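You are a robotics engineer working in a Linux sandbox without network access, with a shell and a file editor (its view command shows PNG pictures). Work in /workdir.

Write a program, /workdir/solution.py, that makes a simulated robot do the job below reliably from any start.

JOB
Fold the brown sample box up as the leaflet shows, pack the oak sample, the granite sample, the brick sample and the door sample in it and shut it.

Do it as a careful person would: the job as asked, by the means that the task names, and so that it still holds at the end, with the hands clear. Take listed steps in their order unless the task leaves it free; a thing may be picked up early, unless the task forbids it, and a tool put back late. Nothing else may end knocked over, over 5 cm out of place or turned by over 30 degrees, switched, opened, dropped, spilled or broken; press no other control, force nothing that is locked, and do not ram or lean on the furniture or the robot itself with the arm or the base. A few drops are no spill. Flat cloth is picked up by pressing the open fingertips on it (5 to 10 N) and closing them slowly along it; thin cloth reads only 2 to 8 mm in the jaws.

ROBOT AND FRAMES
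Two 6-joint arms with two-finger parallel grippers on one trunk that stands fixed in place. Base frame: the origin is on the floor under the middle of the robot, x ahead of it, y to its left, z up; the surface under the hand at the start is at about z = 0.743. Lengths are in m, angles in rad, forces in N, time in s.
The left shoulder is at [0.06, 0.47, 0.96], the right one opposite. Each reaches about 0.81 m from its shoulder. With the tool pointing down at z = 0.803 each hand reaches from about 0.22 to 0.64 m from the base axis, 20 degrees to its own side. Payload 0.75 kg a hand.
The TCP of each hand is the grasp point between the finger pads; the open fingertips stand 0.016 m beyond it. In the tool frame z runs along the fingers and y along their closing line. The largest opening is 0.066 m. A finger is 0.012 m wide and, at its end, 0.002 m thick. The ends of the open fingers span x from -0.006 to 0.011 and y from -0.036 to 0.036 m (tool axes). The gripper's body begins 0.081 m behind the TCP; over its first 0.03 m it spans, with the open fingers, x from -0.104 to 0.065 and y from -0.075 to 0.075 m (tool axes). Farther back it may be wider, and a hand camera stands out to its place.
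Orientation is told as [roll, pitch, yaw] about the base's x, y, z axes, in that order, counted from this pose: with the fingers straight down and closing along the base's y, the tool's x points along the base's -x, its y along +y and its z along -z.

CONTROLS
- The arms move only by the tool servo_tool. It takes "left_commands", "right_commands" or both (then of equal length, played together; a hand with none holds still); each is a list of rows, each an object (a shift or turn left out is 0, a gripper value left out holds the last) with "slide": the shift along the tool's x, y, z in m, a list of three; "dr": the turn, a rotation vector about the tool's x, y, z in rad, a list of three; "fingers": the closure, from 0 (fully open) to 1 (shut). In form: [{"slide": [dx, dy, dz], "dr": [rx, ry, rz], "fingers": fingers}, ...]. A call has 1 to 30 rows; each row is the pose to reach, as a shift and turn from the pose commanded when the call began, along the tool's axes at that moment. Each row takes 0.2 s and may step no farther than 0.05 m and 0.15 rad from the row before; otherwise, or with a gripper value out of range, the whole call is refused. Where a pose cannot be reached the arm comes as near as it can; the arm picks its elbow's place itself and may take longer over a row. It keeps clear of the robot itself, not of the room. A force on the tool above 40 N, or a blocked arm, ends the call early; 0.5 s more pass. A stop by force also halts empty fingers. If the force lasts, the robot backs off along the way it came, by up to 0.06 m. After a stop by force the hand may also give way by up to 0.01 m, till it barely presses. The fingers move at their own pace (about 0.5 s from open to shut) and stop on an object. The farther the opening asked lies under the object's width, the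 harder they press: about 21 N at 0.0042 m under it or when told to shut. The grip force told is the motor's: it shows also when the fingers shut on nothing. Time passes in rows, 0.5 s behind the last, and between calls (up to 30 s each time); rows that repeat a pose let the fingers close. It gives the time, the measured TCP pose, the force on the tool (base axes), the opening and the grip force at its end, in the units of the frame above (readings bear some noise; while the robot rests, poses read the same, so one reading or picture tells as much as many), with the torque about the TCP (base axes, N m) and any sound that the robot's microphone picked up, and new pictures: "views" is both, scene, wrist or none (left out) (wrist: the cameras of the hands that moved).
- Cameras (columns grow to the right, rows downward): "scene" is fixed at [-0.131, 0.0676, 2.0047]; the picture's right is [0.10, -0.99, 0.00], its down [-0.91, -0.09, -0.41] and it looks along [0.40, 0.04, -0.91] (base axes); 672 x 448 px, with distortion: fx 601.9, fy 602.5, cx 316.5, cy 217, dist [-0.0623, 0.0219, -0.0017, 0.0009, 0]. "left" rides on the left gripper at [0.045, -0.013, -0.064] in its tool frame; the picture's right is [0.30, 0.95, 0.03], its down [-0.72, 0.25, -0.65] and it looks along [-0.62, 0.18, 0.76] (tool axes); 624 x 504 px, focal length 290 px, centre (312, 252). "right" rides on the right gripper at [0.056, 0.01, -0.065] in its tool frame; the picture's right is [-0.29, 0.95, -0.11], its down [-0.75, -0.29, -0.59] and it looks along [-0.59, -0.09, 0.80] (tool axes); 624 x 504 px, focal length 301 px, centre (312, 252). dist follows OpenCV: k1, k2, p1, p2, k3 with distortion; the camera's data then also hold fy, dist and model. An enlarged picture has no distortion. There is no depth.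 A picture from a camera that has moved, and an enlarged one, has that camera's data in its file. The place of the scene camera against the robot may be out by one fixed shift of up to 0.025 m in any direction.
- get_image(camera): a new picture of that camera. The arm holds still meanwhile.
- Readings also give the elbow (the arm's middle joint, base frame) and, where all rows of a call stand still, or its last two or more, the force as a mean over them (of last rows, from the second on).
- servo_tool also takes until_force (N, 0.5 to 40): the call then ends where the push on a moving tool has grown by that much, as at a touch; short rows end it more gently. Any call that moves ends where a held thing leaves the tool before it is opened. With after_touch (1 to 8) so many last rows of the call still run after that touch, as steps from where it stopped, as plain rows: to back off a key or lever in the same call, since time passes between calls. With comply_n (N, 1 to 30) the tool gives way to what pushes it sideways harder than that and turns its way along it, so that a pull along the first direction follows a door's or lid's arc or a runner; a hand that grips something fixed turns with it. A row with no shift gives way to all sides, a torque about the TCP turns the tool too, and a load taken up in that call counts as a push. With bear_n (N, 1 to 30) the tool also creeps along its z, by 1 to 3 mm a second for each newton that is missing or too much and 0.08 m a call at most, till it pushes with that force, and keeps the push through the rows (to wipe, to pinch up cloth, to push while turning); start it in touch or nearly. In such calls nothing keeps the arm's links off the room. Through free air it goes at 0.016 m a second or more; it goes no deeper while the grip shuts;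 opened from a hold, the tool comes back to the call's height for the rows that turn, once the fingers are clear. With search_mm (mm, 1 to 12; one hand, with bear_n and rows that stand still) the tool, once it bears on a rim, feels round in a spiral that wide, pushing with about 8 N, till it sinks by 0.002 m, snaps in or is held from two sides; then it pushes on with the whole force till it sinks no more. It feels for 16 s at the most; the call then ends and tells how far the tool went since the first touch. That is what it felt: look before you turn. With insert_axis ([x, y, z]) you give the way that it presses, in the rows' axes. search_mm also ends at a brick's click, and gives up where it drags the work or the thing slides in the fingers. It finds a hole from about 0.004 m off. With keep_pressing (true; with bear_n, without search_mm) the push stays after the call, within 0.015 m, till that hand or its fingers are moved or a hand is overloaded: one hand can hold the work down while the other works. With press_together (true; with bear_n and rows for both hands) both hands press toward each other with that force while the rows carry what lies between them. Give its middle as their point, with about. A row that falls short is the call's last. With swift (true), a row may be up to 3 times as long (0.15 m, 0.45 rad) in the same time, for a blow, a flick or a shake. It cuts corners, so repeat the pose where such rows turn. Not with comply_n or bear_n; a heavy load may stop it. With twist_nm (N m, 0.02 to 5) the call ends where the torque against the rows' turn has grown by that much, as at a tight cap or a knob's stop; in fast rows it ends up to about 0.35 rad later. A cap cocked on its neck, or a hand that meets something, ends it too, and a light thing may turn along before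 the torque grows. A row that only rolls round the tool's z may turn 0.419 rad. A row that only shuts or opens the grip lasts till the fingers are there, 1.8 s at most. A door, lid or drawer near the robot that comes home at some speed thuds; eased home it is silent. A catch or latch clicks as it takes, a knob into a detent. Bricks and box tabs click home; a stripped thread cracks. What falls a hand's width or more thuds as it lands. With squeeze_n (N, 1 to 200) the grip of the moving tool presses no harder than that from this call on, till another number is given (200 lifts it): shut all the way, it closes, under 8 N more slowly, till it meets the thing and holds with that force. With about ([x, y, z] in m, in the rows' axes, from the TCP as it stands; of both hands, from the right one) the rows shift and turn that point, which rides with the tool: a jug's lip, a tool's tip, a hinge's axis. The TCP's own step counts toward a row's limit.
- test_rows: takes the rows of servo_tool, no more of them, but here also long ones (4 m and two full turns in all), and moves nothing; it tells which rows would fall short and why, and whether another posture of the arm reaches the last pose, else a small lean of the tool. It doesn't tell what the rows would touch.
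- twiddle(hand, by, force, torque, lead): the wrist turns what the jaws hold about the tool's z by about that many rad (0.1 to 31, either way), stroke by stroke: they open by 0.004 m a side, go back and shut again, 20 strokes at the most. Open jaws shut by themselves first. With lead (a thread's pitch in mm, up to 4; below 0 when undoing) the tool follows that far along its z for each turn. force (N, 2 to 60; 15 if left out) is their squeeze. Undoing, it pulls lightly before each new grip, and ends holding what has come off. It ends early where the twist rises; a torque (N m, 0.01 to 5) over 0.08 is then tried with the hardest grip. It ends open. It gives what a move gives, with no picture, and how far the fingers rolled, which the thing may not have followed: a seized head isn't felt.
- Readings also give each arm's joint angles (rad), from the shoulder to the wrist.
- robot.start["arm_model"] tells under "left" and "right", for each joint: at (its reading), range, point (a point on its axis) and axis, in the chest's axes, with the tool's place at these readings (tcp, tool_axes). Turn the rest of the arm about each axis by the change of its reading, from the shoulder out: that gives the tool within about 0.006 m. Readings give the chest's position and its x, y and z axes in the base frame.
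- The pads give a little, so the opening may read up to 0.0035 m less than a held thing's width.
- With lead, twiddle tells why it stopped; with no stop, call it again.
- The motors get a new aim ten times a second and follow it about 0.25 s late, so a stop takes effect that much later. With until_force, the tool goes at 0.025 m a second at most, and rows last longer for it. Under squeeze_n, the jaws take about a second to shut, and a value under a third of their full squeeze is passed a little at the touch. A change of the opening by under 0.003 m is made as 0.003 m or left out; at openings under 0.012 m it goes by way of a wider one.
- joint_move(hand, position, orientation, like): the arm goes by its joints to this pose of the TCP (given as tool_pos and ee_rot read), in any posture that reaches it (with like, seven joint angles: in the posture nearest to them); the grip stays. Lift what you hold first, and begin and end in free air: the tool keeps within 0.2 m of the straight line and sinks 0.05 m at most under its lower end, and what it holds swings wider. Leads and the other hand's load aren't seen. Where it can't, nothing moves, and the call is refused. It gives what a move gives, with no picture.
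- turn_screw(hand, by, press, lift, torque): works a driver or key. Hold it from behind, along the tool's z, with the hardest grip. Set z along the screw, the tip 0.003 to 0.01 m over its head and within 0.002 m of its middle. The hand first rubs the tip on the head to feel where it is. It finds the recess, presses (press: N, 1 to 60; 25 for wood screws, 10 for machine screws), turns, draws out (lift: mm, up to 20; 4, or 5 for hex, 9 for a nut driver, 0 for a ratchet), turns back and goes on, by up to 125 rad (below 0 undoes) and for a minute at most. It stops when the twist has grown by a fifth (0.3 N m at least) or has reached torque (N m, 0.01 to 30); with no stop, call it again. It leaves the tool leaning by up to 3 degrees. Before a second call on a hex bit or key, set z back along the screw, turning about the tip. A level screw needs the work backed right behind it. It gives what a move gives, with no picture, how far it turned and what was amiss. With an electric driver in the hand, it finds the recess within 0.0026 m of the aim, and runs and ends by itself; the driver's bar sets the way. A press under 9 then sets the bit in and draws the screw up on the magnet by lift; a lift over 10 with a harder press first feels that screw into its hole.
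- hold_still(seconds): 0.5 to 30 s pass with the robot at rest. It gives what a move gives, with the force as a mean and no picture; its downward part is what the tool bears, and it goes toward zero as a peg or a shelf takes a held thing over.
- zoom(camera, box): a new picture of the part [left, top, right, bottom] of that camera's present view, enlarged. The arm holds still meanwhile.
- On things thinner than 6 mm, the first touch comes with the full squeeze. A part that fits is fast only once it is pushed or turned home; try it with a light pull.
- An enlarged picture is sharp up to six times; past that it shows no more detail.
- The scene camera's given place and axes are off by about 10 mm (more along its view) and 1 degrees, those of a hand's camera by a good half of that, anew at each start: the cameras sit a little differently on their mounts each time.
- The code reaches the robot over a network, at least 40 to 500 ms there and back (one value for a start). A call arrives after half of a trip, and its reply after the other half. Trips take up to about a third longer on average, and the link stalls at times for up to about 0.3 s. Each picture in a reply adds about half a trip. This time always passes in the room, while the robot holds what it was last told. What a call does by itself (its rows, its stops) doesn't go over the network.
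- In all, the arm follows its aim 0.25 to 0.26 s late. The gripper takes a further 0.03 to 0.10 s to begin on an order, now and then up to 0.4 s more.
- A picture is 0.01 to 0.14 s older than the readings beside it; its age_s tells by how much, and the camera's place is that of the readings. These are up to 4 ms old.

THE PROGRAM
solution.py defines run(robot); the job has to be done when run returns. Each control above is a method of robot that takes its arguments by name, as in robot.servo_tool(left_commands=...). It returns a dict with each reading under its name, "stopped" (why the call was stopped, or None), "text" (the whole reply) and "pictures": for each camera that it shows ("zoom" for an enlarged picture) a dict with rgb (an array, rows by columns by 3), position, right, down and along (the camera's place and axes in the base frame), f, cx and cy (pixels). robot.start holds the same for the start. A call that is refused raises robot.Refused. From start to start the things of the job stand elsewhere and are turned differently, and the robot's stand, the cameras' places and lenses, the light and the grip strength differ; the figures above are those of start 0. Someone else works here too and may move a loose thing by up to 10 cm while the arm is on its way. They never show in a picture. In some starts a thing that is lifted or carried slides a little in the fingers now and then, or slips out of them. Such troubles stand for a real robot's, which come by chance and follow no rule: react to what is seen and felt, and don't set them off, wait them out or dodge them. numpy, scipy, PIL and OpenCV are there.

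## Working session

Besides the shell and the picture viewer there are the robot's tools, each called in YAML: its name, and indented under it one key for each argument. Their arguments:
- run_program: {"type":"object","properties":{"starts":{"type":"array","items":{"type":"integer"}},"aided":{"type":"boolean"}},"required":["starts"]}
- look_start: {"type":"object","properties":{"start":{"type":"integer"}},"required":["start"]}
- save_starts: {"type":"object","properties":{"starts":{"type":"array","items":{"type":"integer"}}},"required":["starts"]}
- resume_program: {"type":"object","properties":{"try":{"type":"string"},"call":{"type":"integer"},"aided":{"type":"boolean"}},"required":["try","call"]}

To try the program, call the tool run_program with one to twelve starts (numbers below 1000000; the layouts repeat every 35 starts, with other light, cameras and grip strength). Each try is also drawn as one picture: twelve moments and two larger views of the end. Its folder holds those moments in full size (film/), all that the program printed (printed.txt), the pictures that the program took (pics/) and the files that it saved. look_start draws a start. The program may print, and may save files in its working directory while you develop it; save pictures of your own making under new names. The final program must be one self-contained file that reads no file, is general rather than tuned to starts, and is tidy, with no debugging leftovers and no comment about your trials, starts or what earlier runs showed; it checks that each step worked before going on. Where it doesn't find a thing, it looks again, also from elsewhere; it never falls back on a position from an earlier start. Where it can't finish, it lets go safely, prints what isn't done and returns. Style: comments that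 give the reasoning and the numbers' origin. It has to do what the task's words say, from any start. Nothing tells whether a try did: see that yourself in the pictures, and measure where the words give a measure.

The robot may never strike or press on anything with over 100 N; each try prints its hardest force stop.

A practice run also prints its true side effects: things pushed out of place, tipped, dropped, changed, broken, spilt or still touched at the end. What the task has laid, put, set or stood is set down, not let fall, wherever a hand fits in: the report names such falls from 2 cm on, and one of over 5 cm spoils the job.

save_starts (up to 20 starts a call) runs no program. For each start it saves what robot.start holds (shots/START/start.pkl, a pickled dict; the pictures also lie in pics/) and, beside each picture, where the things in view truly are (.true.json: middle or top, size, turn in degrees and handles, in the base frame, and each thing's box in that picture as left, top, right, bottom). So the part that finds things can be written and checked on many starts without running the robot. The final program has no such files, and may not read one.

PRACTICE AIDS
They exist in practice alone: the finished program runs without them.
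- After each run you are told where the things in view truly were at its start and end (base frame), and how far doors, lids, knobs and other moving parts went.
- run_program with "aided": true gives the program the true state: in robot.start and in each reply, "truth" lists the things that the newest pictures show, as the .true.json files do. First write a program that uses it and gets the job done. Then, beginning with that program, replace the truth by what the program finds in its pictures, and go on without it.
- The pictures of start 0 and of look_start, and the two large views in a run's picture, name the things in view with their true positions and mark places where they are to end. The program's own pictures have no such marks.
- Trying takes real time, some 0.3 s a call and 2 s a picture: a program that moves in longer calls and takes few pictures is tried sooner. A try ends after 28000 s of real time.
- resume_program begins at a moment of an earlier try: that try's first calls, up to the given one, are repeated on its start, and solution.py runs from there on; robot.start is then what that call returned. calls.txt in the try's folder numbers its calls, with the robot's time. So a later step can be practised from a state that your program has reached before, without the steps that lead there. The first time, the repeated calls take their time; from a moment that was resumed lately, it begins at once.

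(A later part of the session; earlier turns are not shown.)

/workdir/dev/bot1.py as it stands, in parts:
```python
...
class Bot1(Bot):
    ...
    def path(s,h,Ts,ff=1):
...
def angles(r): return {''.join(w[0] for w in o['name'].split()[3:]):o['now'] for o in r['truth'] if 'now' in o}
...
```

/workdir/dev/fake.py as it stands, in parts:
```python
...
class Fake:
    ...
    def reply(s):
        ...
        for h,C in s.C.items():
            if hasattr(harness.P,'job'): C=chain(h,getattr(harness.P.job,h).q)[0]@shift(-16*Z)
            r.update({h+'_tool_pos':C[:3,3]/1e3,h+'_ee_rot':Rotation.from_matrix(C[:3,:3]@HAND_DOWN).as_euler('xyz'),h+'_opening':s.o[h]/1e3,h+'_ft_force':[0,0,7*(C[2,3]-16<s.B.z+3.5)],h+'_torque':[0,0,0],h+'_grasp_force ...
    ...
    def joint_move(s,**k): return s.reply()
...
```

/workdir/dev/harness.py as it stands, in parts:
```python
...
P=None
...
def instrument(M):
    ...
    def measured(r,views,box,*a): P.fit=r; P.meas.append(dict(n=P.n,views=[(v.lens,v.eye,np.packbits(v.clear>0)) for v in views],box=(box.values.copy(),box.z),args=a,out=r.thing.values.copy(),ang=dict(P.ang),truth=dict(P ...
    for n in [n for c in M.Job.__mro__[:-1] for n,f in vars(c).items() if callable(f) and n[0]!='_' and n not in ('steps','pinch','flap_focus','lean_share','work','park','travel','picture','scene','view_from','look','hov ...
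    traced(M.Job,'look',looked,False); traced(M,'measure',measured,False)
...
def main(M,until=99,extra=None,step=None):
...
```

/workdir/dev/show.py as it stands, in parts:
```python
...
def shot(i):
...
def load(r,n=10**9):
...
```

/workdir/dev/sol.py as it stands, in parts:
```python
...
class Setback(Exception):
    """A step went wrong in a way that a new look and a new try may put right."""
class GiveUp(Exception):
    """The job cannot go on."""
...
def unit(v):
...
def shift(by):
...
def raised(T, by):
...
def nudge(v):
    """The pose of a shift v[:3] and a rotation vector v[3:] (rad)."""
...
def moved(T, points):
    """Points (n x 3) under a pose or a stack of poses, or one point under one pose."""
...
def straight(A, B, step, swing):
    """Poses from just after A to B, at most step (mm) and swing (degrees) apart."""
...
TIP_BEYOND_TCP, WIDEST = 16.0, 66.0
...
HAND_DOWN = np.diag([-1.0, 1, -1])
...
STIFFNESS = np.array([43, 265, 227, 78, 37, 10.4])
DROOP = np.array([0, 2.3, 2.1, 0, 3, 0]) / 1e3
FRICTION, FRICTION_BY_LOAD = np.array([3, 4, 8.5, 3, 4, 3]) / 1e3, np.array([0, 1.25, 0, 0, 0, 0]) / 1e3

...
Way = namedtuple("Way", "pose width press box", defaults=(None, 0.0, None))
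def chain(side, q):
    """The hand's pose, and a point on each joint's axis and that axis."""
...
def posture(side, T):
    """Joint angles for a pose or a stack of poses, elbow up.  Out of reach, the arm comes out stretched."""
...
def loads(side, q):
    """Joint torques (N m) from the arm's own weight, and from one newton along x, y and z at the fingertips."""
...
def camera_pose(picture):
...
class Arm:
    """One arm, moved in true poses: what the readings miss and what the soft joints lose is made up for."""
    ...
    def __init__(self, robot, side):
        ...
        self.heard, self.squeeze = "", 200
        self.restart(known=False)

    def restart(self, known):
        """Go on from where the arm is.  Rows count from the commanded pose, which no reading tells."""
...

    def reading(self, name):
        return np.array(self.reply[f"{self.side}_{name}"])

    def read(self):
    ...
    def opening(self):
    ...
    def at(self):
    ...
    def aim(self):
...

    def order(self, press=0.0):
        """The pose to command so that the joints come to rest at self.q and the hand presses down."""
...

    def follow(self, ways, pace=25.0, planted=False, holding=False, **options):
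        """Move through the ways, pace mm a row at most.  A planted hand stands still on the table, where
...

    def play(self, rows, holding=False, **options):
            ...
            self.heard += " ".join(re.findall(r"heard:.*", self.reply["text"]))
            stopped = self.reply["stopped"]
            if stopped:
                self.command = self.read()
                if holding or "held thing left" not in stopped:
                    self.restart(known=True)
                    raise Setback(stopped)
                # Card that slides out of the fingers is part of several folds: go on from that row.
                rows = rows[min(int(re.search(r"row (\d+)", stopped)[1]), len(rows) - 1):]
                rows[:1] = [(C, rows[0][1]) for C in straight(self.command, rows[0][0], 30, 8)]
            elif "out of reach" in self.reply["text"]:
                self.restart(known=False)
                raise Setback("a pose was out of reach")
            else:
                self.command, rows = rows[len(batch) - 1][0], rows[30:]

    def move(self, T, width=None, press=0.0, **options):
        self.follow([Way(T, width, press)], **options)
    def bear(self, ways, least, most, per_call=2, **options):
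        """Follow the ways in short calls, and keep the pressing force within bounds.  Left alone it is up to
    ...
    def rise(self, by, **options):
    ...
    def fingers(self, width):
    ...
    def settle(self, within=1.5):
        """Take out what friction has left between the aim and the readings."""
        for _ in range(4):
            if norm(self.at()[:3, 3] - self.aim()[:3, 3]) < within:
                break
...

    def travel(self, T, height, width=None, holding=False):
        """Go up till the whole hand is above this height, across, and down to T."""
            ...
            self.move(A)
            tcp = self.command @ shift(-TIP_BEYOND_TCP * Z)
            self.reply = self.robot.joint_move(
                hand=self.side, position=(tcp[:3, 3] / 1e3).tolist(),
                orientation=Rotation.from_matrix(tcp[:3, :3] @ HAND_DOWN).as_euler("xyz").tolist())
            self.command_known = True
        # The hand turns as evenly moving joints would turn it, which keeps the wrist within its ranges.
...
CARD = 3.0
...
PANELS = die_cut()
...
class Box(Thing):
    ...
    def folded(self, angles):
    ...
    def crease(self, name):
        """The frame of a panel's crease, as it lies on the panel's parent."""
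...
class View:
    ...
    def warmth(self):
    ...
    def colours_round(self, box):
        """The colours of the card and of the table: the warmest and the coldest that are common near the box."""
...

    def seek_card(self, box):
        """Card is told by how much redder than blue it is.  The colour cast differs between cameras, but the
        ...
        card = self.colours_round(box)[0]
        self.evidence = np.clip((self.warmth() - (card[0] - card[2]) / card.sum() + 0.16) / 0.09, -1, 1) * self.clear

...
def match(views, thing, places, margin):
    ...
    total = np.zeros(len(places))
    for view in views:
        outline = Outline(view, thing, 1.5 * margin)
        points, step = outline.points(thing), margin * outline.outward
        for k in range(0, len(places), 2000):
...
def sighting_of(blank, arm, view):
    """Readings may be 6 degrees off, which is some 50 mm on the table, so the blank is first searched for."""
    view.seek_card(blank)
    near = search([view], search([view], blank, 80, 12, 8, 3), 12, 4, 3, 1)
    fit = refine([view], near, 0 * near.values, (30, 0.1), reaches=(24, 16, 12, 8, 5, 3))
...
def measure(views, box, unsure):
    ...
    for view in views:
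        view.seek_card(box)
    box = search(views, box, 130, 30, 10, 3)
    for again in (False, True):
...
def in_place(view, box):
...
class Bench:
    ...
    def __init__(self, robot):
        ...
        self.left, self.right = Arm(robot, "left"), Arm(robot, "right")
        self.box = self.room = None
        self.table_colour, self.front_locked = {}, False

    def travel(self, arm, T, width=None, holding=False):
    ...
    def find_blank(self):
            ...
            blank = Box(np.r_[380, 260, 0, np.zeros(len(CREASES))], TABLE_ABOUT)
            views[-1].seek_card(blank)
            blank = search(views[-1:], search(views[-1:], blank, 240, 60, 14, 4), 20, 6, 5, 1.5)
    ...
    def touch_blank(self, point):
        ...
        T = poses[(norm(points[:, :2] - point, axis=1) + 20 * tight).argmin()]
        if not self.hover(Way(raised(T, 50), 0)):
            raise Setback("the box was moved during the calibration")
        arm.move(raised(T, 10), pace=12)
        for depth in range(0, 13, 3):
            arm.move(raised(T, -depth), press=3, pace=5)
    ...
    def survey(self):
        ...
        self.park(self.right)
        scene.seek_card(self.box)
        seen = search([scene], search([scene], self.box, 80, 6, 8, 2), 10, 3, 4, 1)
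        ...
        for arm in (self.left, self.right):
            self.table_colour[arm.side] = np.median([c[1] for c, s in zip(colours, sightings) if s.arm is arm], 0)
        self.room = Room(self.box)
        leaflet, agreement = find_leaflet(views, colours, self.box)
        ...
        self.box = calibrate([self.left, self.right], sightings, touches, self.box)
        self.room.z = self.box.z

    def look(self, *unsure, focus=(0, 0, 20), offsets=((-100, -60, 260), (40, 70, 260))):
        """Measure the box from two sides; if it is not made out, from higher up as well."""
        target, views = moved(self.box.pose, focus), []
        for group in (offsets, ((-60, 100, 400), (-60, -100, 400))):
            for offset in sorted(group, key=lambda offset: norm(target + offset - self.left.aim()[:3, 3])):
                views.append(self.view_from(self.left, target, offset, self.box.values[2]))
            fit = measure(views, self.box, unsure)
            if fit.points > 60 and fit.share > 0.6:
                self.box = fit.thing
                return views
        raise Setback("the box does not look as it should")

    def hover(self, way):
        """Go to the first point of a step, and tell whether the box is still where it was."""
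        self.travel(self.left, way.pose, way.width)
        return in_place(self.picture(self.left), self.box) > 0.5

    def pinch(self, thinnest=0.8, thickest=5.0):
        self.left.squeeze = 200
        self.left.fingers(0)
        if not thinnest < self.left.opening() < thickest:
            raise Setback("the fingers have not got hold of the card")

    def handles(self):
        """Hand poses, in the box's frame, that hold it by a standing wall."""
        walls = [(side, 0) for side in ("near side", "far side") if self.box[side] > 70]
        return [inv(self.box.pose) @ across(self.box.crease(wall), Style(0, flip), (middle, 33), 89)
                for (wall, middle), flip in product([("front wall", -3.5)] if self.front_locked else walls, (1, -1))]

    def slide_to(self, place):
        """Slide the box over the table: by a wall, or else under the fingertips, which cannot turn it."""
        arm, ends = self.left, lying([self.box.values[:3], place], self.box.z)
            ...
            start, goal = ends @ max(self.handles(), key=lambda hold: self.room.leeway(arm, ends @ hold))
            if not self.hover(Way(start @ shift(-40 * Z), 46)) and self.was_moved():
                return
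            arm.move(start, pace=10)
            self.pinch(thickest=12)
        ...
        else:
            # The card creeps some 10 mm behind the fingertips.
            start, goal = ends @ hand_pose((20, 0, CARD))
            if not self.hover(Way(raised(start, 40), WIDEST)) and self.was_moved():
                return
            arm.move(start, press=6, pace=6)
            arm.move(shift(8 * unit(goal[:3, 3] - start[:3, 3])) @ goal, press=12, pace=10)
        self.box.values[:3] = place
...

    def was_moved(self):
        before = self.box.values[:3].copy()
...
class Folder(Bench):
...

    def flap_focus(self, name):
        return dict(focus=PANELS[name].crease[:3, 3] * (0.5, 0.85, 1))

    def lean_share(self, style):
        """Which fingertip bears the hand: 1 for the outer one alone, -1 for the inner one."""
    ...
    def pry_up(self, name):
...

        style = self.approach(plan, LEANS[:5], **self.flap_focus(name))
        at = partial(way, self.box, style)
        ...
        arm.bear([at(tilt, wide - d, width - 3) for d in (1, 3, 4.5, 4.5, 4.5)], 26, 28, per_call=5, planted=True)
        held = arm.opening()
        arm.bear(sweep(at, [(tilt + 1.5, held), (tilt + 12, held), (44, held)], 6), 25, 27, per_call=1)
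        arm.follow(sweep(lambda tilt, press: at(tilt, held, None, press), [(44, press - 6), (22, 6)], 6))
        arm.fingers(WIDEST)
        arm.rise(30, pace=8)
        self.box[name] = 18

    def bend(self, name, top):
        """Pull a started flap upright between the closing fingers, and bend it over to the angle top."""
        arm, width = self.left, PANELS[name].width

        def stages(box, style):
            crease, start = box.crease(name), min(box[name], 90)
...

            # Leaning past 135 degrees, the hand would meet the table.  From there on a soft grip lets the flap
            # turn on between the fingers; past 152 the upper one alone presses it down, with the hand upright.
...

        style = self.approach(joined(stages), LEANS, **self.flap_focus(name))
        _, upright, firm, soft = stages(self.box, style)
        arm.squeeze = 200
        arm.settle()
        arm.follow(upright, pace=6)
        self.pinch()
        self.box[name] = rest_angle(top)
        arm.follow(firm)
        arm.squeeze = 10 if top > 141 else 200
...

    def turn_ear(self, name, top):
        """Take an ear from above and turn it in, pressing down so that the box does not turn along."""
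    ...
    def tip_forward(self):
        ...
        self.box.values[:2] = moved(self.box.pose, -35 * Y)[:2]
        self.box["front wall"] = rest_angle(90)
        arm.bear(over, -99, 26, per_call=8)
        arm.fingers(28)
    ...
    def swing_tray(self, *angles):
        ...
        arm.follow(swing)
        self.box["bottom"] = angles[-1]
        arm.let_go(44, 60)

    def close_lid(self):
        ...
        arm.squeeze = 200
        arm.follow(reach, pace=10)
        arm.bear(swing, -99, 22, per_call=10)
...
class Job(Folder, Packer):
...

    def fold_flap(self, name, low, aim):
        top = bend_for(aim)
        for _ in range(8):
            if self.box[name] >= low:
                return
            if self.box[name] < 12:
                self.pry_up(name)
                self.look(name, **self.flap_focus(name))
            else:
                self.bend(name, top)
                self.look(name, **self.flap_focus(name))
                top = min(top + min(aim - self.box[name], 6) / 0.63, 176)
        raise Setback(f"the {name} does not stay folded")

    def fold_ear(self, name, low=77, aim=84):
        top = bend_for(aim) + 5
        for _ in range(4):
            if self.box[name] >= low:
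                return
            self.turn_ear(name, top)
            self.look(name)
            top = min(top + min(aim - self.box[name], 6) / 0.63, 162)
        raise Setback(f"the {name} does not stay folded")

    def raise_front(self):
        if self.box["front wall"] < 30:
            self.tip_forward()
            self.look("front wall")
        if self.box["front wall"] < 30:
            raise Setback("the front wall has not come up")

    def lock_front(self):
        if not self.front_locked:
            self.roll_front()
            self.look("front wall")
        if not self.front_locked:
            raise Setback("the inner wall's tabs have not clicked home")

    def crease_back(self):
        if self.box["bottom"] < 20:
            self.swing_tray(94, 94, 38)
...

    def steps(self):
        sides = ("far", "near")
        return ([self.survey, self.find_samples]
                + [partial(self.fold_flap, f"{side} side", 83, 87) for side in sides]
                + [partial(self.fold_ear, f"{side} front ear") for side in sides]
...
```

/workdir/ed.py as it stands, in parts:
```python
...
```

```bash
cd /workdir && cat > tmp/fr.py <<'E'
from show import *
for r in sorted(glob.glob('/workdir/runs/062*'))+['061_start11']:
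    L,J=load(r.split('/')[-1]); rows=[]
    for i,e in enumerate(L[:-1]):
        if e.get('stopped'): break
        if e['call']=='servo_tool' and 'st' in e and e['st']['left'][4]>=3 and L[i+1]['call']=='get_image':
            C,q,d,_,n=e['st']['left']; a=Arm.__new__(Arm); a.side='left'; a.reply=e
            qr=posture('left',a.read()); rows.append((posture('left',C)-qr,d,loads('left',q)[0],q-qr,(a.read()-chain('left',q)[0])[:3,3]))
    y,d,w,s,p=map(np.array,zip(*rows)); out=[]
    for j in range(6):
        A=np.c_[d[:,j]*(FRICTION[j]+FRICTION_BY_LOAD[j]*abs(w[:,j])),-w[:,j]*max(DROOP[j],1e-3)*(j>0)]
        c=np.linalg.lstsq(A,y[:,j],rcond=None)[0]; out.append('%.2f,%.2f(%.1f>%.1f)'%(*c,1e3*np.sqrt((s[:,j]**2).mean()),1e3*(y[:,j]-A@c).std()))
    print(r[-8:],len(y),*out,np.sqrt((p**2).mean(0)))
E
./py tmp/fr.py
```

```text
2_start0 14 -182.95,0.00(15.9>345.1) -51.02,-6.89(17.6>242.2) -68.70,-9.06(20.7>487.6) -113.86,-590.88(4.6>229.1) -90.80,126.51(9.5>278.2) -293.94,5652.42(16.7>779.4) [4.5 4.1 2.2]
2_start1 15 -118.16,0.00(10.9>255.9) -28.77,-0.26(17.8>388.7) -58.29,-6.36(30.4>541.5) -95.56,-569.51(5.5>258.2) -80.51,-228.26(14.6>291.0) -190.59,1133.02(13.8>436.5) [4.6 3.4 2.2]
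_start11 15 -124.54,0.00(11.7>262.9) -38.85,-1.32(15.8>367.0) -78.44,-28.57(24.3>569.8) -89.12,-389.01(3.5>203.0) -95.21,-266.54(11.3>323.0) -255.47,1256.20(11.6>548.2) [5.1 3.4 2.3]
_start14 31 -92.35,0.00(8.0>234.9) -24.09,-5.73(17.0>295.1) -55.14,-13.59(29.7>462.6) -61.82,-844.33(2.7>222.5) -90.63,-327.87(14.3>390.0) -198.94,-7454.22(9.2>594.5) [3.4 2.9 1.6]
2_start5 25 -140.23,0.00(12.1>382.4) -48.91,-12.04(16.6>278.5) -41.55,-2.83(18.3>383.3) -52.56,-706.52(5.3>217.0) -75.22,-26.75(5.9>277.5) -189.64,-9019.37(11.5>728.4) [3.9 4.1 1.9]
2_start7 20 -126.57,0.00(11.0>295.3) -49.37,-8.88(16.1>351.3) -66.97,-19.28(24.7>589.9) -70.04,-978.30(3.7>278.1) -102.60,-137.78(10.5>384.5) -225.22,-2577.86(12.7>628.7) [4.4 3.3 2.3]
_start11 69 -55.96,0.00(8.6>203.1) -12.87,2.51(11.1>247.8) -39.61,-22.99(19.5>334.6) -85.93,-588.87(33.2>188.7) -69.90,-3.27(28.1>308.1) -165.03,1802.01(39.4>411.6) [3.6 2.9 1.6]
```

```bash
cd /workdir && cat > tmp/fr.py <<'E'
from show import *
for r in sorted(glob.glob('/workdir/runs/062*'))+['061_start11']:
    L,J=load(r.split('/')[-1]); rows=[]
    for i,e in enumerate(L[:-1]):
        if e.get('stopped'): break
        if e['call']=='servo_tool' and 'st' in e and e['st']['left'][4]>=3 and 'left' in L[i+1]['pictures']:
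            C,q,d,row,n=e['st']['left']; a=Arm.__new__(Arm); a.side='left'; a.reply=e
            C=C@nudge(np.r_[1e3*np.array(row['slide']),row['dr']])
            R=camera_pose(L[i+1]['pictures']['left'])@inv(Arm(type('R',(),dict(start=shot(int(r.split('start')[1]))[0])),'left').mount)
            qr=posture('left',R); rows.append((posture('left',C)-qr,d,loads('left',q)[0],q-qr,(R-chain('left',q)[0])[:3,3],(R-a.read())[:3,3]))
    y,d,w,s,p,m=map(np.array,zip(*rows)); out=[]
    for j in range(6):
        A=np.c_[d[:,j]*(FRICTION[j]+FRICTION_BY_LOAD[j]*abs(w[:,j])),-w[:,j]*max(DROOP[j],1e-3)*(0<j<5)]
        c=np.linalg.lstsq(A,y[:,j],rcond=None)[0]; out.append('%.2f,%.2f(%.1f>%.1f)'%(*c,1e3*np.sqrt((s[:,j]**2).mean()),1e3*(y[:,j]-A@c).std()))
    print(r[-8:],len(y),*out,np.sqrt((p**2).mean(0)),np.sqrt((m**2).mean(0)))
    if r.endswith('14'): print((1e3*s).round()[:14]); print(p.round()[:14].T)
E
./py tmp/fr.py
```

```text
2_start0 13 1.82,0.00(16.7>16.2) 1.15,0.28(17.8>13.3) 1.84,2.63(20.9>16.2) 0.79,2.58(4.8>4.3) 1.34,8.15(9.5>7.0) 1.74,0.00(18.3>17.7) [4.6 4.2 2.2] [0.1 0.2 0.2]
2_start1 14 0.09,0.00(11.2>10.7) 1.61,0.65(18.7>13.3) 2.91,2.67(31.8>24.9) 0.12,20.69(6.0>3.6) 1.59,19.65(14.9>7.5) 0.37,0.00(15.0>13.8) [4.8 3.5 2.4] [0.3 0.2 0.3]
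_start11 14 1.26,0.00(12.2>12.1) 1.35,0.67(16.2>13.3) 2.41,2.66(24.9>20.2) 0.76,4.86(3.6>3.4) 1.11,14.14(11.6>7.0) 2.13,0.00(11.9>11.4) [5.2 3.6 2.3] [0.2 0.2 0.2]
_start14 30 0.84,0.00(8.0>7.8) 1.39,0.73(16.9>13.6) 3.03,3.06(29.9>20.6) 0.74,9.51(2.7>2.1) 1.18,20.42(14.4>6.5) 0.73,0.00(9.4>9.1) [3.5 3.  1.7] [0.2 0.2 0.2]
[[  8.   4.  -8.  -3.   9.   4.]
 [  6.  31. -56.  -1.  29.   2.]
 [ 10.  11. -20.   1.  12.   5.]
 [ -5.  -7.  13.   0.  -2. -10.]
 [  0.  37. -66.  -0.  30.   3.]
 [ -1. -15.  31.   1. -21. -10.]
 [ 10.   7.  -7.  -0.   5.   6.]
 [  4.  -2.   4.  -4.  -3.   9.]
 [  6.   4.  -2.  -1.  -1.   7.]
 [-11.  44. -77.   3.  33.   6.]
 [-28.   1.  20.   8.   4. -39.]
 [-12. -14.  25.   2.  -5. -11.]
 [  5. -10.   1.   1.   1.   5.]
 [ -5.   1.  -9.   2.  11.  -3.]]
[[-1. -5. -2.  3. -5.  5. -2.  0. -2.  2. 11.  7. -2. -0.]
 [-3.  0. -5.  2. -1. -1. -5. -1. -2. 10.  2.  4. -2.  2.]
 [-1.  0. -0.  0.  2.  1.  2.  0.  1.  3.  4.  1. -5. -2.]]
2_start5 24 1.96,0.00(12.3>11.8) 0.89,-0.20(18.0>11.4) 1.76,2.99(19.7>13.3) 1.06,-16.68(5.5>4.7) 0.48,6.60(6.0>3.9) 1.57,0.00(11.4>11.3) [4.2 4.4 2.1] [0.4 0.4 0.2]
2_start7 19 0.89,0.00(11.6>11.6) 1.54,0.66(17.1>12.7) 2.75,2.50(26.0>19.0) 1.37,2.33(3.5>3.2) 1.09,13.32(11.6>6.3) 0.02,0.00(13.5>13.1) [4.6 3.3 2.4] [0.2 0.1 0.1]
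_start11 67 1.67,0.00(8.7>8.1) 0.53,-0.20(11.1>19.5) 3.75,0.96(19.3>24.1) 4.67,6.11(32.0>21.5) 0.57,6.35(28.0>8.5) 6.19,0.00(39.8>36.3) [3.7 3.  1.7] [0.3 0.2 0.3]
```

```bash
cd /workdir && python3 - <<'E'
from ed import *
sub('tmp/fr.py',"            R=camera","            C[:3,3]+=16*(C[:3,2]+Z)\n            R=camera")
sub('tmp/fr.py',"    if r.endswith('14')","    if 0 and r.endswith('14')")
E
./py tmp/fr.py
```

```text
2_start0 13 0.72,0.00(16.7>2.0) 0.95,0.93(17.8>2.2) 0.80,1.14(20.9>2.3) 0.78,14.65(4.8>2.6) 1.11,1.75(9.5>2.0) 1.01,0.00(18.3>3.9) [4.6 4.2 2.2] [0.1 0.2 0.2]
2_start1 14 0.57,0.00(11.2>2.1) 1.15,0.86(18.7>4.0) 0.99,1.71(31.8>8.8) 0.33,18.21(6.0>2.5) 1.10,1.00(14.9>5.8) 0.73,0.00(15.0>2.5) [4.8 3.5 2.4] [0.3 0.2 0.3]
_start11 14 1.10,0.00(12.2>1.4) 0.99,0.97(16.2>2.6) 0.74,1.23(24.9>5.5) 0.89,10.67(3.6>3.6) 0.92,1.62(11.6>3.1) 1.35,0.00(11.9>3.0) [5.2 3.6 2.3] [0.2 0.2 0.2]
_start14 30 0.40,0.00(8.0>2.4) 0.97,0.95(16.9>4.2) 0.87,1.40(29.9>7.1) 0.81,10.06(2.7>2.0) 0.92,0.19(14.4>5.3) 0.58,0.00(9.4>3.1) [3.5 3.  1.7] [0.2 0.2 0.2]
2_start5 24 0.66,0.00(12.3>2.5) 0.76,0.73(18.0>3.3) 0.79,1.30(19.7>2.8) 0.84,8.73(5.5>2.6) 0.66,1.74(6.0>2.8) 1.23,0.00(11.4>3.5) [4.2 4.4 2.1] [0.4 0.4 0.2]
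2_start7 19 0.65,0.00(11.6>2.3) 0.92,0.92(17.1>2.6) 0.87,1.11(26.0>4.4) 1.37,4.80(3.5>2.9) 0.94,0.55(11.6>2.9) 1.40,0.00(13.5>3.9) [4.6 3.3 2.4] [0.2 0.1 0.1]
_start11 67 0.15,0.00(8.7>5.2) 0.10,-0.15(11.1>22.1) 1.24,0.36(19.3>12.1) 0.84,3.18(32.0>5.2) 0.35,-5.52(28.0>6.6) 0.73,0.00(39.8>9.5) [3.7 3.  1.7] [0.3 0.2 0.3]
```

```bash
cd /workdir && grep -h "reach" runs/0*/log.txt runs/0*/printed.txt 2>/dev/null | cut -c1-330 | sort | uniq | head -8; cat > tmp/stops.py <<'E'
from show import *
L,J=load('062_start7')
for e in L:
    if e['n'] in (111,): print([l for l in e['text'].split('\n') if 'reach' in l], e['left_joint angles'])
E
./py tmp/stops.py; sed -n 268,300p dev/prim.py
```

```text
111 262s    ! left hand out of reach, approached as far as the arm can: row 1 (row 1: the arm can't take that pose from this posture; short by 0.0 m and 0.052 rad)
111 262s    SETBACK in pry_up a pose was out of reach
111 262s  FAILED [('run', 92), ('fold_flap', 1437), ('pry_up', 1179), ('fingers', 313), ('play', 289)] Setback('a pose was out of reach')
STOP 69.8 None ["left hand out of reach, approached as far as the arm can: row 2 (row 2: the arm would meet the robot's body; short by 0.005 m and 0.0 rad)"]
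STOP 70.7 None ["left hand out of reach, approached as far as the arm can: row 1 (row 1: the arm would meet the robot's body; short by 0.016 m and 0.017 rad)"]
STOP 71.5 None ["left hand out of reach, approached as far as the arm can: row 1 (row 1: the arm would meet the robot's body; short by 0.026 m and 0.017 rad)"]
STOP 72.3 None ["left hand out of reach, approached as far as the arm can: row 1 (row 1: the arm would meet the robot's body; short by 0.033 m and 0.017 rad)"]
STOP 73.2 None ["left hand out of reach, approached as far as the arm can: row 1 (row 1: the arm would meet the robot's body; short by 0.044 m and 0.017 rad)"]
["left hand out of reach, approached as far as the arm can: row 1 (row 1: the arm can't take that pose from this posture; short by 0.0 m and 0.052 rad)"] [0.365, 0.634, 0.0, 1.735, -0.445, 0.421, -0.761]
    def cop(s,f):
        b,h=s.b,s.h; T=b.at(h); F=np.array(b.r[h+'_ft_force']); M=np.array(b.r[h+'_torque'])-np.cross(T[:3,2]*.016,F); y=T[:3,1]*f
        return M@np.cross(y,Z)/max(F[2],12)/(b.r[h+'_opening']/2)
    def lift2(s,n,top=45,sq=15,fz=24,sv=0,gap=4.5,a1=140):
        b,h=s.b,s.h; H=hinge(s.B,s.ang,n); W=WIDTH[n]; P=(inv(s.B)@H)[:3,3]; op=min(66,W+14); t=np.degrees(-3/op)-1; ax=-H[:3,1]
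        def T(t,k,w=op,a=op-W-gap):
            p=app(H,[-a/1e3,sv/1e3,.0015])*1e3; return about(p,ax,t)@ht(H,(-a,1.5),90,-w/2,sv,**k)
        g=lambda k:[T(x,k) for x in np.linspace(t,top,8)]
        k=choose(b,h,g,s.z); f=k['flip']; b.follow(h,[b.aim(h)],grip=1-op/66,squeeze_n=sq)
        transit(b,h,up(T(t,k),20),s.z+.09); b.move(h,up(T(t,k),7),step=.005); b.settle(h,.0015)
        b.push(h,[0,0,-fz]); b.follow(h,[T(t,k)],ff=0,vmax=.007); log=[]
        for i in range(8):
            c=s.cop(f); log.append('t%.1f c%.2f'%(t,c))
            if c<-.35: break
            t+=.6+.6*(c+.35); b.follow(h,[T(t,k)],ff=0)
        log.append(s.st(H,k)); b.push(h,-fz*Z-4*H[:3,0]); w=op-gap; G=1-(W-3)/66
        b.follow(h,[T(t,k,x) for x in (op-1,op-3,w,w,w)],grip=G,ff=0); log.append(s.st(H,k)); w=b.r[h+'_opening']*1e3
        b.follow(h,[T(x,k,w,op-W-gap+x/15) for x in np.linspace(t,top,12)]+[T(top,k,w,op-W-gap+3)]*8,ff=0); log.append(s.st(H,k)); print(*log,sep=' | '); s.see(P,'top',wrist=False)
        b.follow(h,[b.aim(h)]*2,grip=max(0,1-(b.r[h+'_opening']*1e3+6)/66)); b.push(h,[0,0,0]); b.follow(h,[b.aim(h),up(b.aim(h),10),up(b.aim(h),30)],vmax=.015); s.see(P,'rest',wrist=False)
    def pull(s,n,sv=0,a1=140):
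        b,h=s.b,s.h; H=hinge(s.B,s.ang,n); W=WIDTH[n]; P=(inv(s.B)@H)[:3,3]; th=s.ang[n]; assert th>12
        depth=min(14,W*np.sin(d2r(th))); aa=np.linspace(th,90,20); ws=3+depth/np.tan(d2r(aa))
        g=lambda k:[ht(H,pol(W,a,1.5)-[0,depth],90,w/2,sv,**k) for a,w in zip(aa,ws)]
        k=choose(b,h,lambda k:g(k)[::6]+[ht(H,pol(W-10,a),a,0,sv,**k) for a in np.linspace(90,a1,12)],s.z); Ts=g(k)
        b.follow(h,[b.aim(h)],grip=max(0,1-(ws[0]+12)/66),squeeze_n=200); transit(b,h,up(Ts[0],22),s.z+.04); b.settle(h,.0015)
        b.move(h,Ts[0],step=.005); b.follow(h,Ts[:1]*3+Ts+Ts[-1:]*2,grip=list(1-np.r_[ws[0]+8,ws[0]+2,ws[0],ws-3]/66)); print(s.st(H,k)); s.see(P,'pulled',wrist=False)
        s.held=H,k,W-depth,P,sv
    def back(s,top=94):
        b,h=s.b,s.h; H=hinge(s.B,s.ang,'fw'); C=hinge(s.B,s.ang,'bw'); P=[0,.08,.06]
        T=lambda t,k:about(C[:3,3]*1e3,C[:3,1],t)@ht(H,(-3.5,25),90,0,0,**k)
        k=choose(b,h,lambda k:[T(t,k) for t in np.linspace(0,top,10)],s.z); A=T(0,k); print(solve(b,h,[T(top,k)]))
        b.follow(h,[b.aim(h)],grip=.5,squeeze_n=200); transit(b,h,up(A,45),s.z+.09); b.move(h,A,step=.008); b.follow(h,[A]*3,grip=1)
        s.keys(lambda t:T(t,k),[(0,2),(45,3),(top,3),(top,3),(45,1),(0,0)],P,n=12); b.follow(h,[b.aim(h)]*2,grip=.5); b.move(h,up(b.aim(h),70)); s.see(P,'rest',130)
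```

```bash
cd /workdir && cp -r src tmp/src_062 && python3 - <<'E'
from ed import *
# --- arm
sub(2,"""FRICTION, FRICTION_BY_LOAD = np.array([3, 4, 8.5, 3, 4, 3]) / 1e3, np.array([0, 1.25, 0, 0, 0, 0]) / 1e3""",
"""FRICTION, FRICTION_BY_LOAD = np.array([2, 3.7, 7, 2.5, 3.7, 3]) / 1e3, np.array([0, 1.15, 0, 0, 0, 0]) / 1e3""")
sub(2,"DROOP = np.array([0, 2.3, 2.1, 0, 3, 0]) / 1e3","DROOP = np.array([0, 2.1, 2.5, 9, 3, 0]) / 1e3")
cut(2,"        self.restart(known=False)\n\n    def restart","    def reading",'''        self.card_colour = self.table_colour = None
        self.restart()

    def restart(self):
        """Go on from where the arm is.  Rows count from the commanded pose, which can only be estimated."""
        self.q = posture(self.side, self.read())
        # Which way each joint last went, and what the readings have shown to be wanting in angle and in force.
        self.drift, self.trim, self.surplus = np.zeros(6), np.zeros(6), np.zeros(3)
        self.command, self.command_known = self.order(), False

''')
cut(2,"    def order(self","    def follow",'''    def friction(self):
        return FRICTION + FRICTION_BY_LOAD * abs(loads(self.side, self.q)[0])

    def order(self, press=0.0):
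        """The pose of the TCP to command so that the joints come to rest at self.q and the hand presses down."""
        weight, lever = loads(self.side, self.q)
        give = lever @ (self.surplus * min(press / 10, 1) - press * Z) / STIFFNESS
        q = self.q - DROOP * weight + self.friction() * self.drift + self.trim + give
        return chain(self.side, q)[0] @ shift(-TIP_BEYOND_TCP * Z)

''')
cut(2,"            stopped = self.reply[\"stopped\"]","    def move(self",'''            stopped = self.reply["stopped"]
            short = [float(m) for m in re.findall(r"short by ([\\d.]+) m", self.reply["text"])]
            if stopped or max(short, default=0) > 0.004:
                self.restart()
                if holding or "held thing left" not in str(stopped):
                    raise Setback(stopped or "a pose was out of reach")
                # Card that slides out of the fingers is part of several folds: go on from that row.
                rows = rows[min(int(re.search(r"row (\\d+)", stopped)[1]), len(rows) - 1):]
                rows[:1] = [(C, rows[0][1]) for C in straight(self.command, rows[0][0], 30, 8)]
            else:
                self.command, rows = rows[len(batch) - 1][0], rows[30:]
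                self.command_known &= not short

''')
cut(2,"        for _ in range(4):\n            if norm(self.at()","    def travel",'''        for _ in range(7):
            if norm(self.at()[:3, 3] - self.aim()[:3, 3]) < within:
                break
            lead = self.friction() * self.drift + self.trim + self.q - posture(self.side, self.read())
            self.drift = np.clip(lead / self.friction(), -1, 1)
            self.trim = np.clip(lead - self.friction() * self.drift, -0.02, 0.02)
            self.play([(self.order(), None)] * 2)

''')
cut(2,"            tcp = self.command @","            self.command_known = True",'''            self.reply = self.robot.joint_move(
                hand=self.side, position=(self.command[:3, 3] / 1e3).tolist(),
                orientation=Rotation.from_matrix(self.command[:3, :3] @ HAND_DOWN).as_euler("xyz").tolist())
''')
# --- vision
cut(4,"    def seek_card(self, box):","        self.evidence = np.clip((self.warmth()",'''    def seek_card(self, card):
        """Card is told by how much redder than blue it is.  The colour cast differs between cameras, but the
        table always lies about 0.3 below the card."""
''')
sub(5,"    view.seek_card(blank)\n","    view.seek_card(view.colours_round(blank)[0])\n")
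sub(5,"    for view in views:\n        view.seek_card(box)\n","")
sub(5,"    view.seek_card(box)\n","")
# --- bench
sub(7,"""        self.box = self.room = None
        self.table_colour, self.front_locked = {}, False
""","""        self.box, self.room, self.front_locked = None, None, False
        self.focus, self.unsure = np.zeros(3), ()
""")
sub(7,"views[-1].seek_card(blank)","views[-1].seek_card(views[-1].colours_round(blank)[0])")
sub(7,"scene.seek_card(self.box)","scene.seek_card(scene.colours_round(self.box)[0])")
sub(7,"""        if not self.hover(Way(raised(T, 50), 0)):
            raise Setback("the box was moved during the calibration")
        arm.move(raised(T, 10), pace=12)
""","""        self.travel(arm, raised(T, 40), 0)
        arm.move(raised(T, 10), pace=12)
""")
sub(7,"""            self.table_colour[arm.side] = np.median([c[1] for c, s in zip(colours, sightings) if s.arm is arm], 0)
""","""            arm.card_colour, arm.table_colour = np.median([c for c, s in zip(colours, sightings) if s.arm is arm], 0)
""")
cut(7,"        self.room.z = self.box.z\n","    def pinch",'''        self.room.z = self.box.z

    def expect(self, angles):
        """Note how a move should leave these creases.  The next look measures them."""
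        self.box, self.unsure = self.box.folded(angles), tuple(angles)

    def look(self):
        """Measure the box from two sides of the point in focus; if it is not made out, from higher up as well."""
        target, views = moved(self.box.pose, self.focus), []
        for offsets in (((-100, -60, 260), (40, 70, 260)), ((-60, 100, 400), (-60, -100, 400))):
            for offset in sorted(offsets, key=lambda offset: norm(target + offset - self.left.aim()[:3, 3])):
                views.append(self.view_from(self.left, target, offset, self.box.values[2]))
                views[-1].seek_card(self.left.card_colour)
            fit = measure(views, self.box, self.unsure)
            if fit.points > 60 and fit.share > 0.6:
                self.box, self.unsure = fit.thing, ()
                return views
        raise Setback("the box does not look as it should")

    def hover(self, way):
        """Go to the first point of a step, and make sure that the box is still where it was."""
        self.travel(self.left, way.pose, WIDEST)
        view, before = self.picture(self.left), self.box.values[:3].copy()
        view.seek_card(self.left.card_colour)
        if in_place(view, self.box) < 0.5:
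            self.look()
            if norm((self.box.values[:3] - before) * (1, 1, 3)) > 5:
                raise Setback("the box has been moved")
            self.travel(self.left, way.pose)
        self.left.squeeze = 200
        self.left.fingers(way.width)

''')
sub(7,"""            if not self.hover(Way(start @ shift(-40 * Z), 46)) and self.was_moved():
                return
""","""            self.hover(Way(start @ shift(-40 * Z), 46))
""")
sub(7,"""            # The card creeps some 10 mm behind the fingertips.
""","""            # The card creeps behind the fingertips by about an eighth of the way.
""")
sub(7,"""            if not self.hover(Way(raised(start, 40), WIDEST)) and self.was_moved():
                return
""","""            self.hover(Way(raised(start, 40), WIDEST))
""")
sub(7,"shift(8 * unit(goal[:3, 3] - start[:3, 3])) @ goal","shift((goal - start)[:3, 3] / 8) @ goal")
cut(7,"    def was_moved",None,'''    def approach(self, plan, leans=(0,)):
        """Put the box where there is room for the ways plan(box, style), go to the first and return the style."""
        for slides_left in (3, 2, 1, 0):
            place, style, leeway = self.room.choose(self.left, self.box, plan, leans, bool(self.handles()))
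            if leeway < -7:
                break
            if norm((place - self.box.values[:3]) * (1, 1, 3)) <= max(0, leeway - 4 * slides_left) / 2:
                self.hover(plan(self.box, style)[0])
                return style
            if slides_left:
                self.slide_to(place)
                self.look()
        raise Setback("there is no room for this step")
''')
# --- folding
cut(8,"    def flap_focus","    def lean_share","")
sub(8,"LEANS[:5], **self.flap_focus(name))","LEANS[:5])")
sub(8,"LEANS, **self.flap_focus(name))","LEANS)")
cut(8,"        held = arm.opening()\n","    def bend(",'''        held = arm.opening()
        self.expect({name: 18})
        for step in sweep(at, [(tilt + 1.5, held), (tilt + 12, held), (44, held)], 6):
            if arm.opening() < width - 2:  # A fingertip has slipped.
                break
            arm.bear([step], 25, 27)
        else:
            arm.follow(sweep(lambda tilt, press: at(tilt, held, None, press), [(44, press - 6), (22, 6)], 6))
        arm.fingers(WIDEST)
        arm.rise(30, pace=8)

''')
cut(8,"            # Leaning past 135","        style = self.approach(joined(stages), LEANS)",'''            # Leaning past 146 degrees, the hand would meet the table.  To go farther it opens and stands up
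            # again, and its upper fingertip alone presses the flap down.
            keys, rest = [(90, 90, CARD, 0, 0)], rest_angle(top) + 5
            if top <= 146:
                keys += [(top, top, CARD, 0, 5)] * 2 + [(rest, rest, CARD, 0, 0)]
            else:
                keys += [(141, 135, CARD, 0, 4), (145, 120, 20, 20, 7), (150, 100, 24, 24, 8), (top, 92, 24, 24, 8),
                         (top, 92, 24, 24, 8), (140, 100, 24, 24, 5), (120, 110, 20, 20, 2), (98, 98, 20, 20, 0)]
            spare = 12 if start < 60 else 28
            return ([Way(raised(wedge(start, spare).pose, 25), wedge(start, spare).width)],
                    sweep(wedge, [(start, spare), (start, -3)], 3) + sweep(wedge, [(start, -3), (90, -3)], 20),
                    sweep(over, keys))

''')
cut(8,"        _, upright, firm, soft = ","    def turn_ear",'''        _, upright, onward = stages(self.box, style)
        arm.settle()
        self.expect({name: rest_angle(top)})
        arm.follow(upright, pace=6)
        self.pinch()
        arm.follow(onward)
        arm.let_go(34, 35)

''')
sub(8,"        self.box[name] = rest_angle(top)\n","        self.expect({name: rest_angle(top)})\n")
sub(8,'''        self.box["front wall"] = rest_angle(90)\n''','''        self.expect({"front wall": rest_angle(90)})\n''')
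sub(8,'''        self.box["bottom"] = angles[-1]\n''','''        self.expect({"bottom": angles[-1]})\n''')
sub(8,"""        arm.squeeze = 200
        arm.follow(reach, pace=10)""","""        arm.follow(reach, pace=10)""")
# --- job
sub(9,"self.table_colour[arm.side]","arm.table_colour")
cut(9,"    def fold_flap","    def steps",'''    def fold_flap(self, name, low, aim):
        self.focus, top = PANELS[name].crease[:3, 3] * (0.5, 0.85, 1), bend_for(aim)
        for _ in range(8):
            if self.box[name] >= low:
                return
            if self.box[name] < 12:
                self.pry_up(name)
                self.look()
            else:
                self.bend(name, top)
                self.look()
                top = min(top + min(aim - self.box[name], 6) / 0.63, 176)
        raise Setback(f"the {name} does not stay folded")

    def fold_ear(self, name, low=77, aim=84):
        self.focus, top = 20 * Z, bend_for(aim) + 5
        for _ in range(4):
            if self.box[name] >= low:
                return
            self.turn_ear(name, top)
            self.look()
            top = min(top + min(aim - self.box[name], 6) / 0.63, 162)
        raise Setback(f"the {name} does not stay folded")

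    def raise_front(self):
        if self.box["front wall"] < 30:
            self.tip_forward()
            self.look()
        if self.box["front wall"] < 30:
            raise Setback("the front wall has not come up")

    def lock_front(self):
        if not self.front_locked:
            self.roll_front()
            self.look()
        if not self.front_locked:
            raise GiveUp("the inner wall's tabs have not clicked home")

    def crease_back(self):
        self.focus = (0, 80, 40)
        if self.box["bottom"] < 20:
            self.swing_tray(94, 94, 38)
            self.look()
        if self.box["bottom"] < 20:
            raise Setback("the back wall has not been creased")

    def set_tray_down(self):
        self.focus = (0, 80, 40)
        if self.box["bottom"] > 10:
            self.swing_tray(0)
            self.expect({"back wall": 35})
            self.look()
        if self.box["back wall"] < 15:
            raise Setback("the tray does not stand on the table")

    def shut(self):
        self.close_lid()
        self.look()

    def let_go(self):
        for arm in (self.left, self.right):
            if arm.aim()[2, 3] < TABLE_ABOUT + 200:
                arm.let_go(min(arm.opening() + 30, WIDEST), 40)

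    def attempt(self, step):
        """Do a step.  After a setback, let go, look how things stand and begin it anew."""
        for tries in range(6):
            try:
                if tries:
                    self.let_go()
                if tries and step != self.survey:
                    self.look()
                return step()
            except (Setback, self.robot.Refused) as setback:
                reason = setback
        raise GiveUp(reason)

''')
sub(9,'side", 83, 87)','side", 79, 85)')
sub('dev/fake.py',"            if hasattr(harness.P,'job'): C=chain(h,getattr(harness.P.job,h).q)[0]@shift(-16*Z)","            if hasattr(harness.P,'job'): C=chain(h,getattr(harness.P.job,h).q)[0]@shift(-16*Z) ")
sub('dev/harness.py',"'flap_focus',","'expect',")
E
cat > solution.py <<'E'
import sys; sys.path.insert(0,'/workdir/dev')
import sol, harness
run=harness.main(sol,until=6)
E
timeout 400 ./py dev/fake.py 11 | tail -5
```

```text
516 1139s    choose [394. 140. -32.] 0 1 lee 24
538 1189s   look 394 141 -31.9 bw=89 l=92 lf=88 n316 1.00 F0
538 1189s  DONE 394 141 -31.9
538 1189s  real 154s cpu 158s
```

```bash
cd /workdir && sed -i 's/,until=6//' solution.py
```

```text
(no output)
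```

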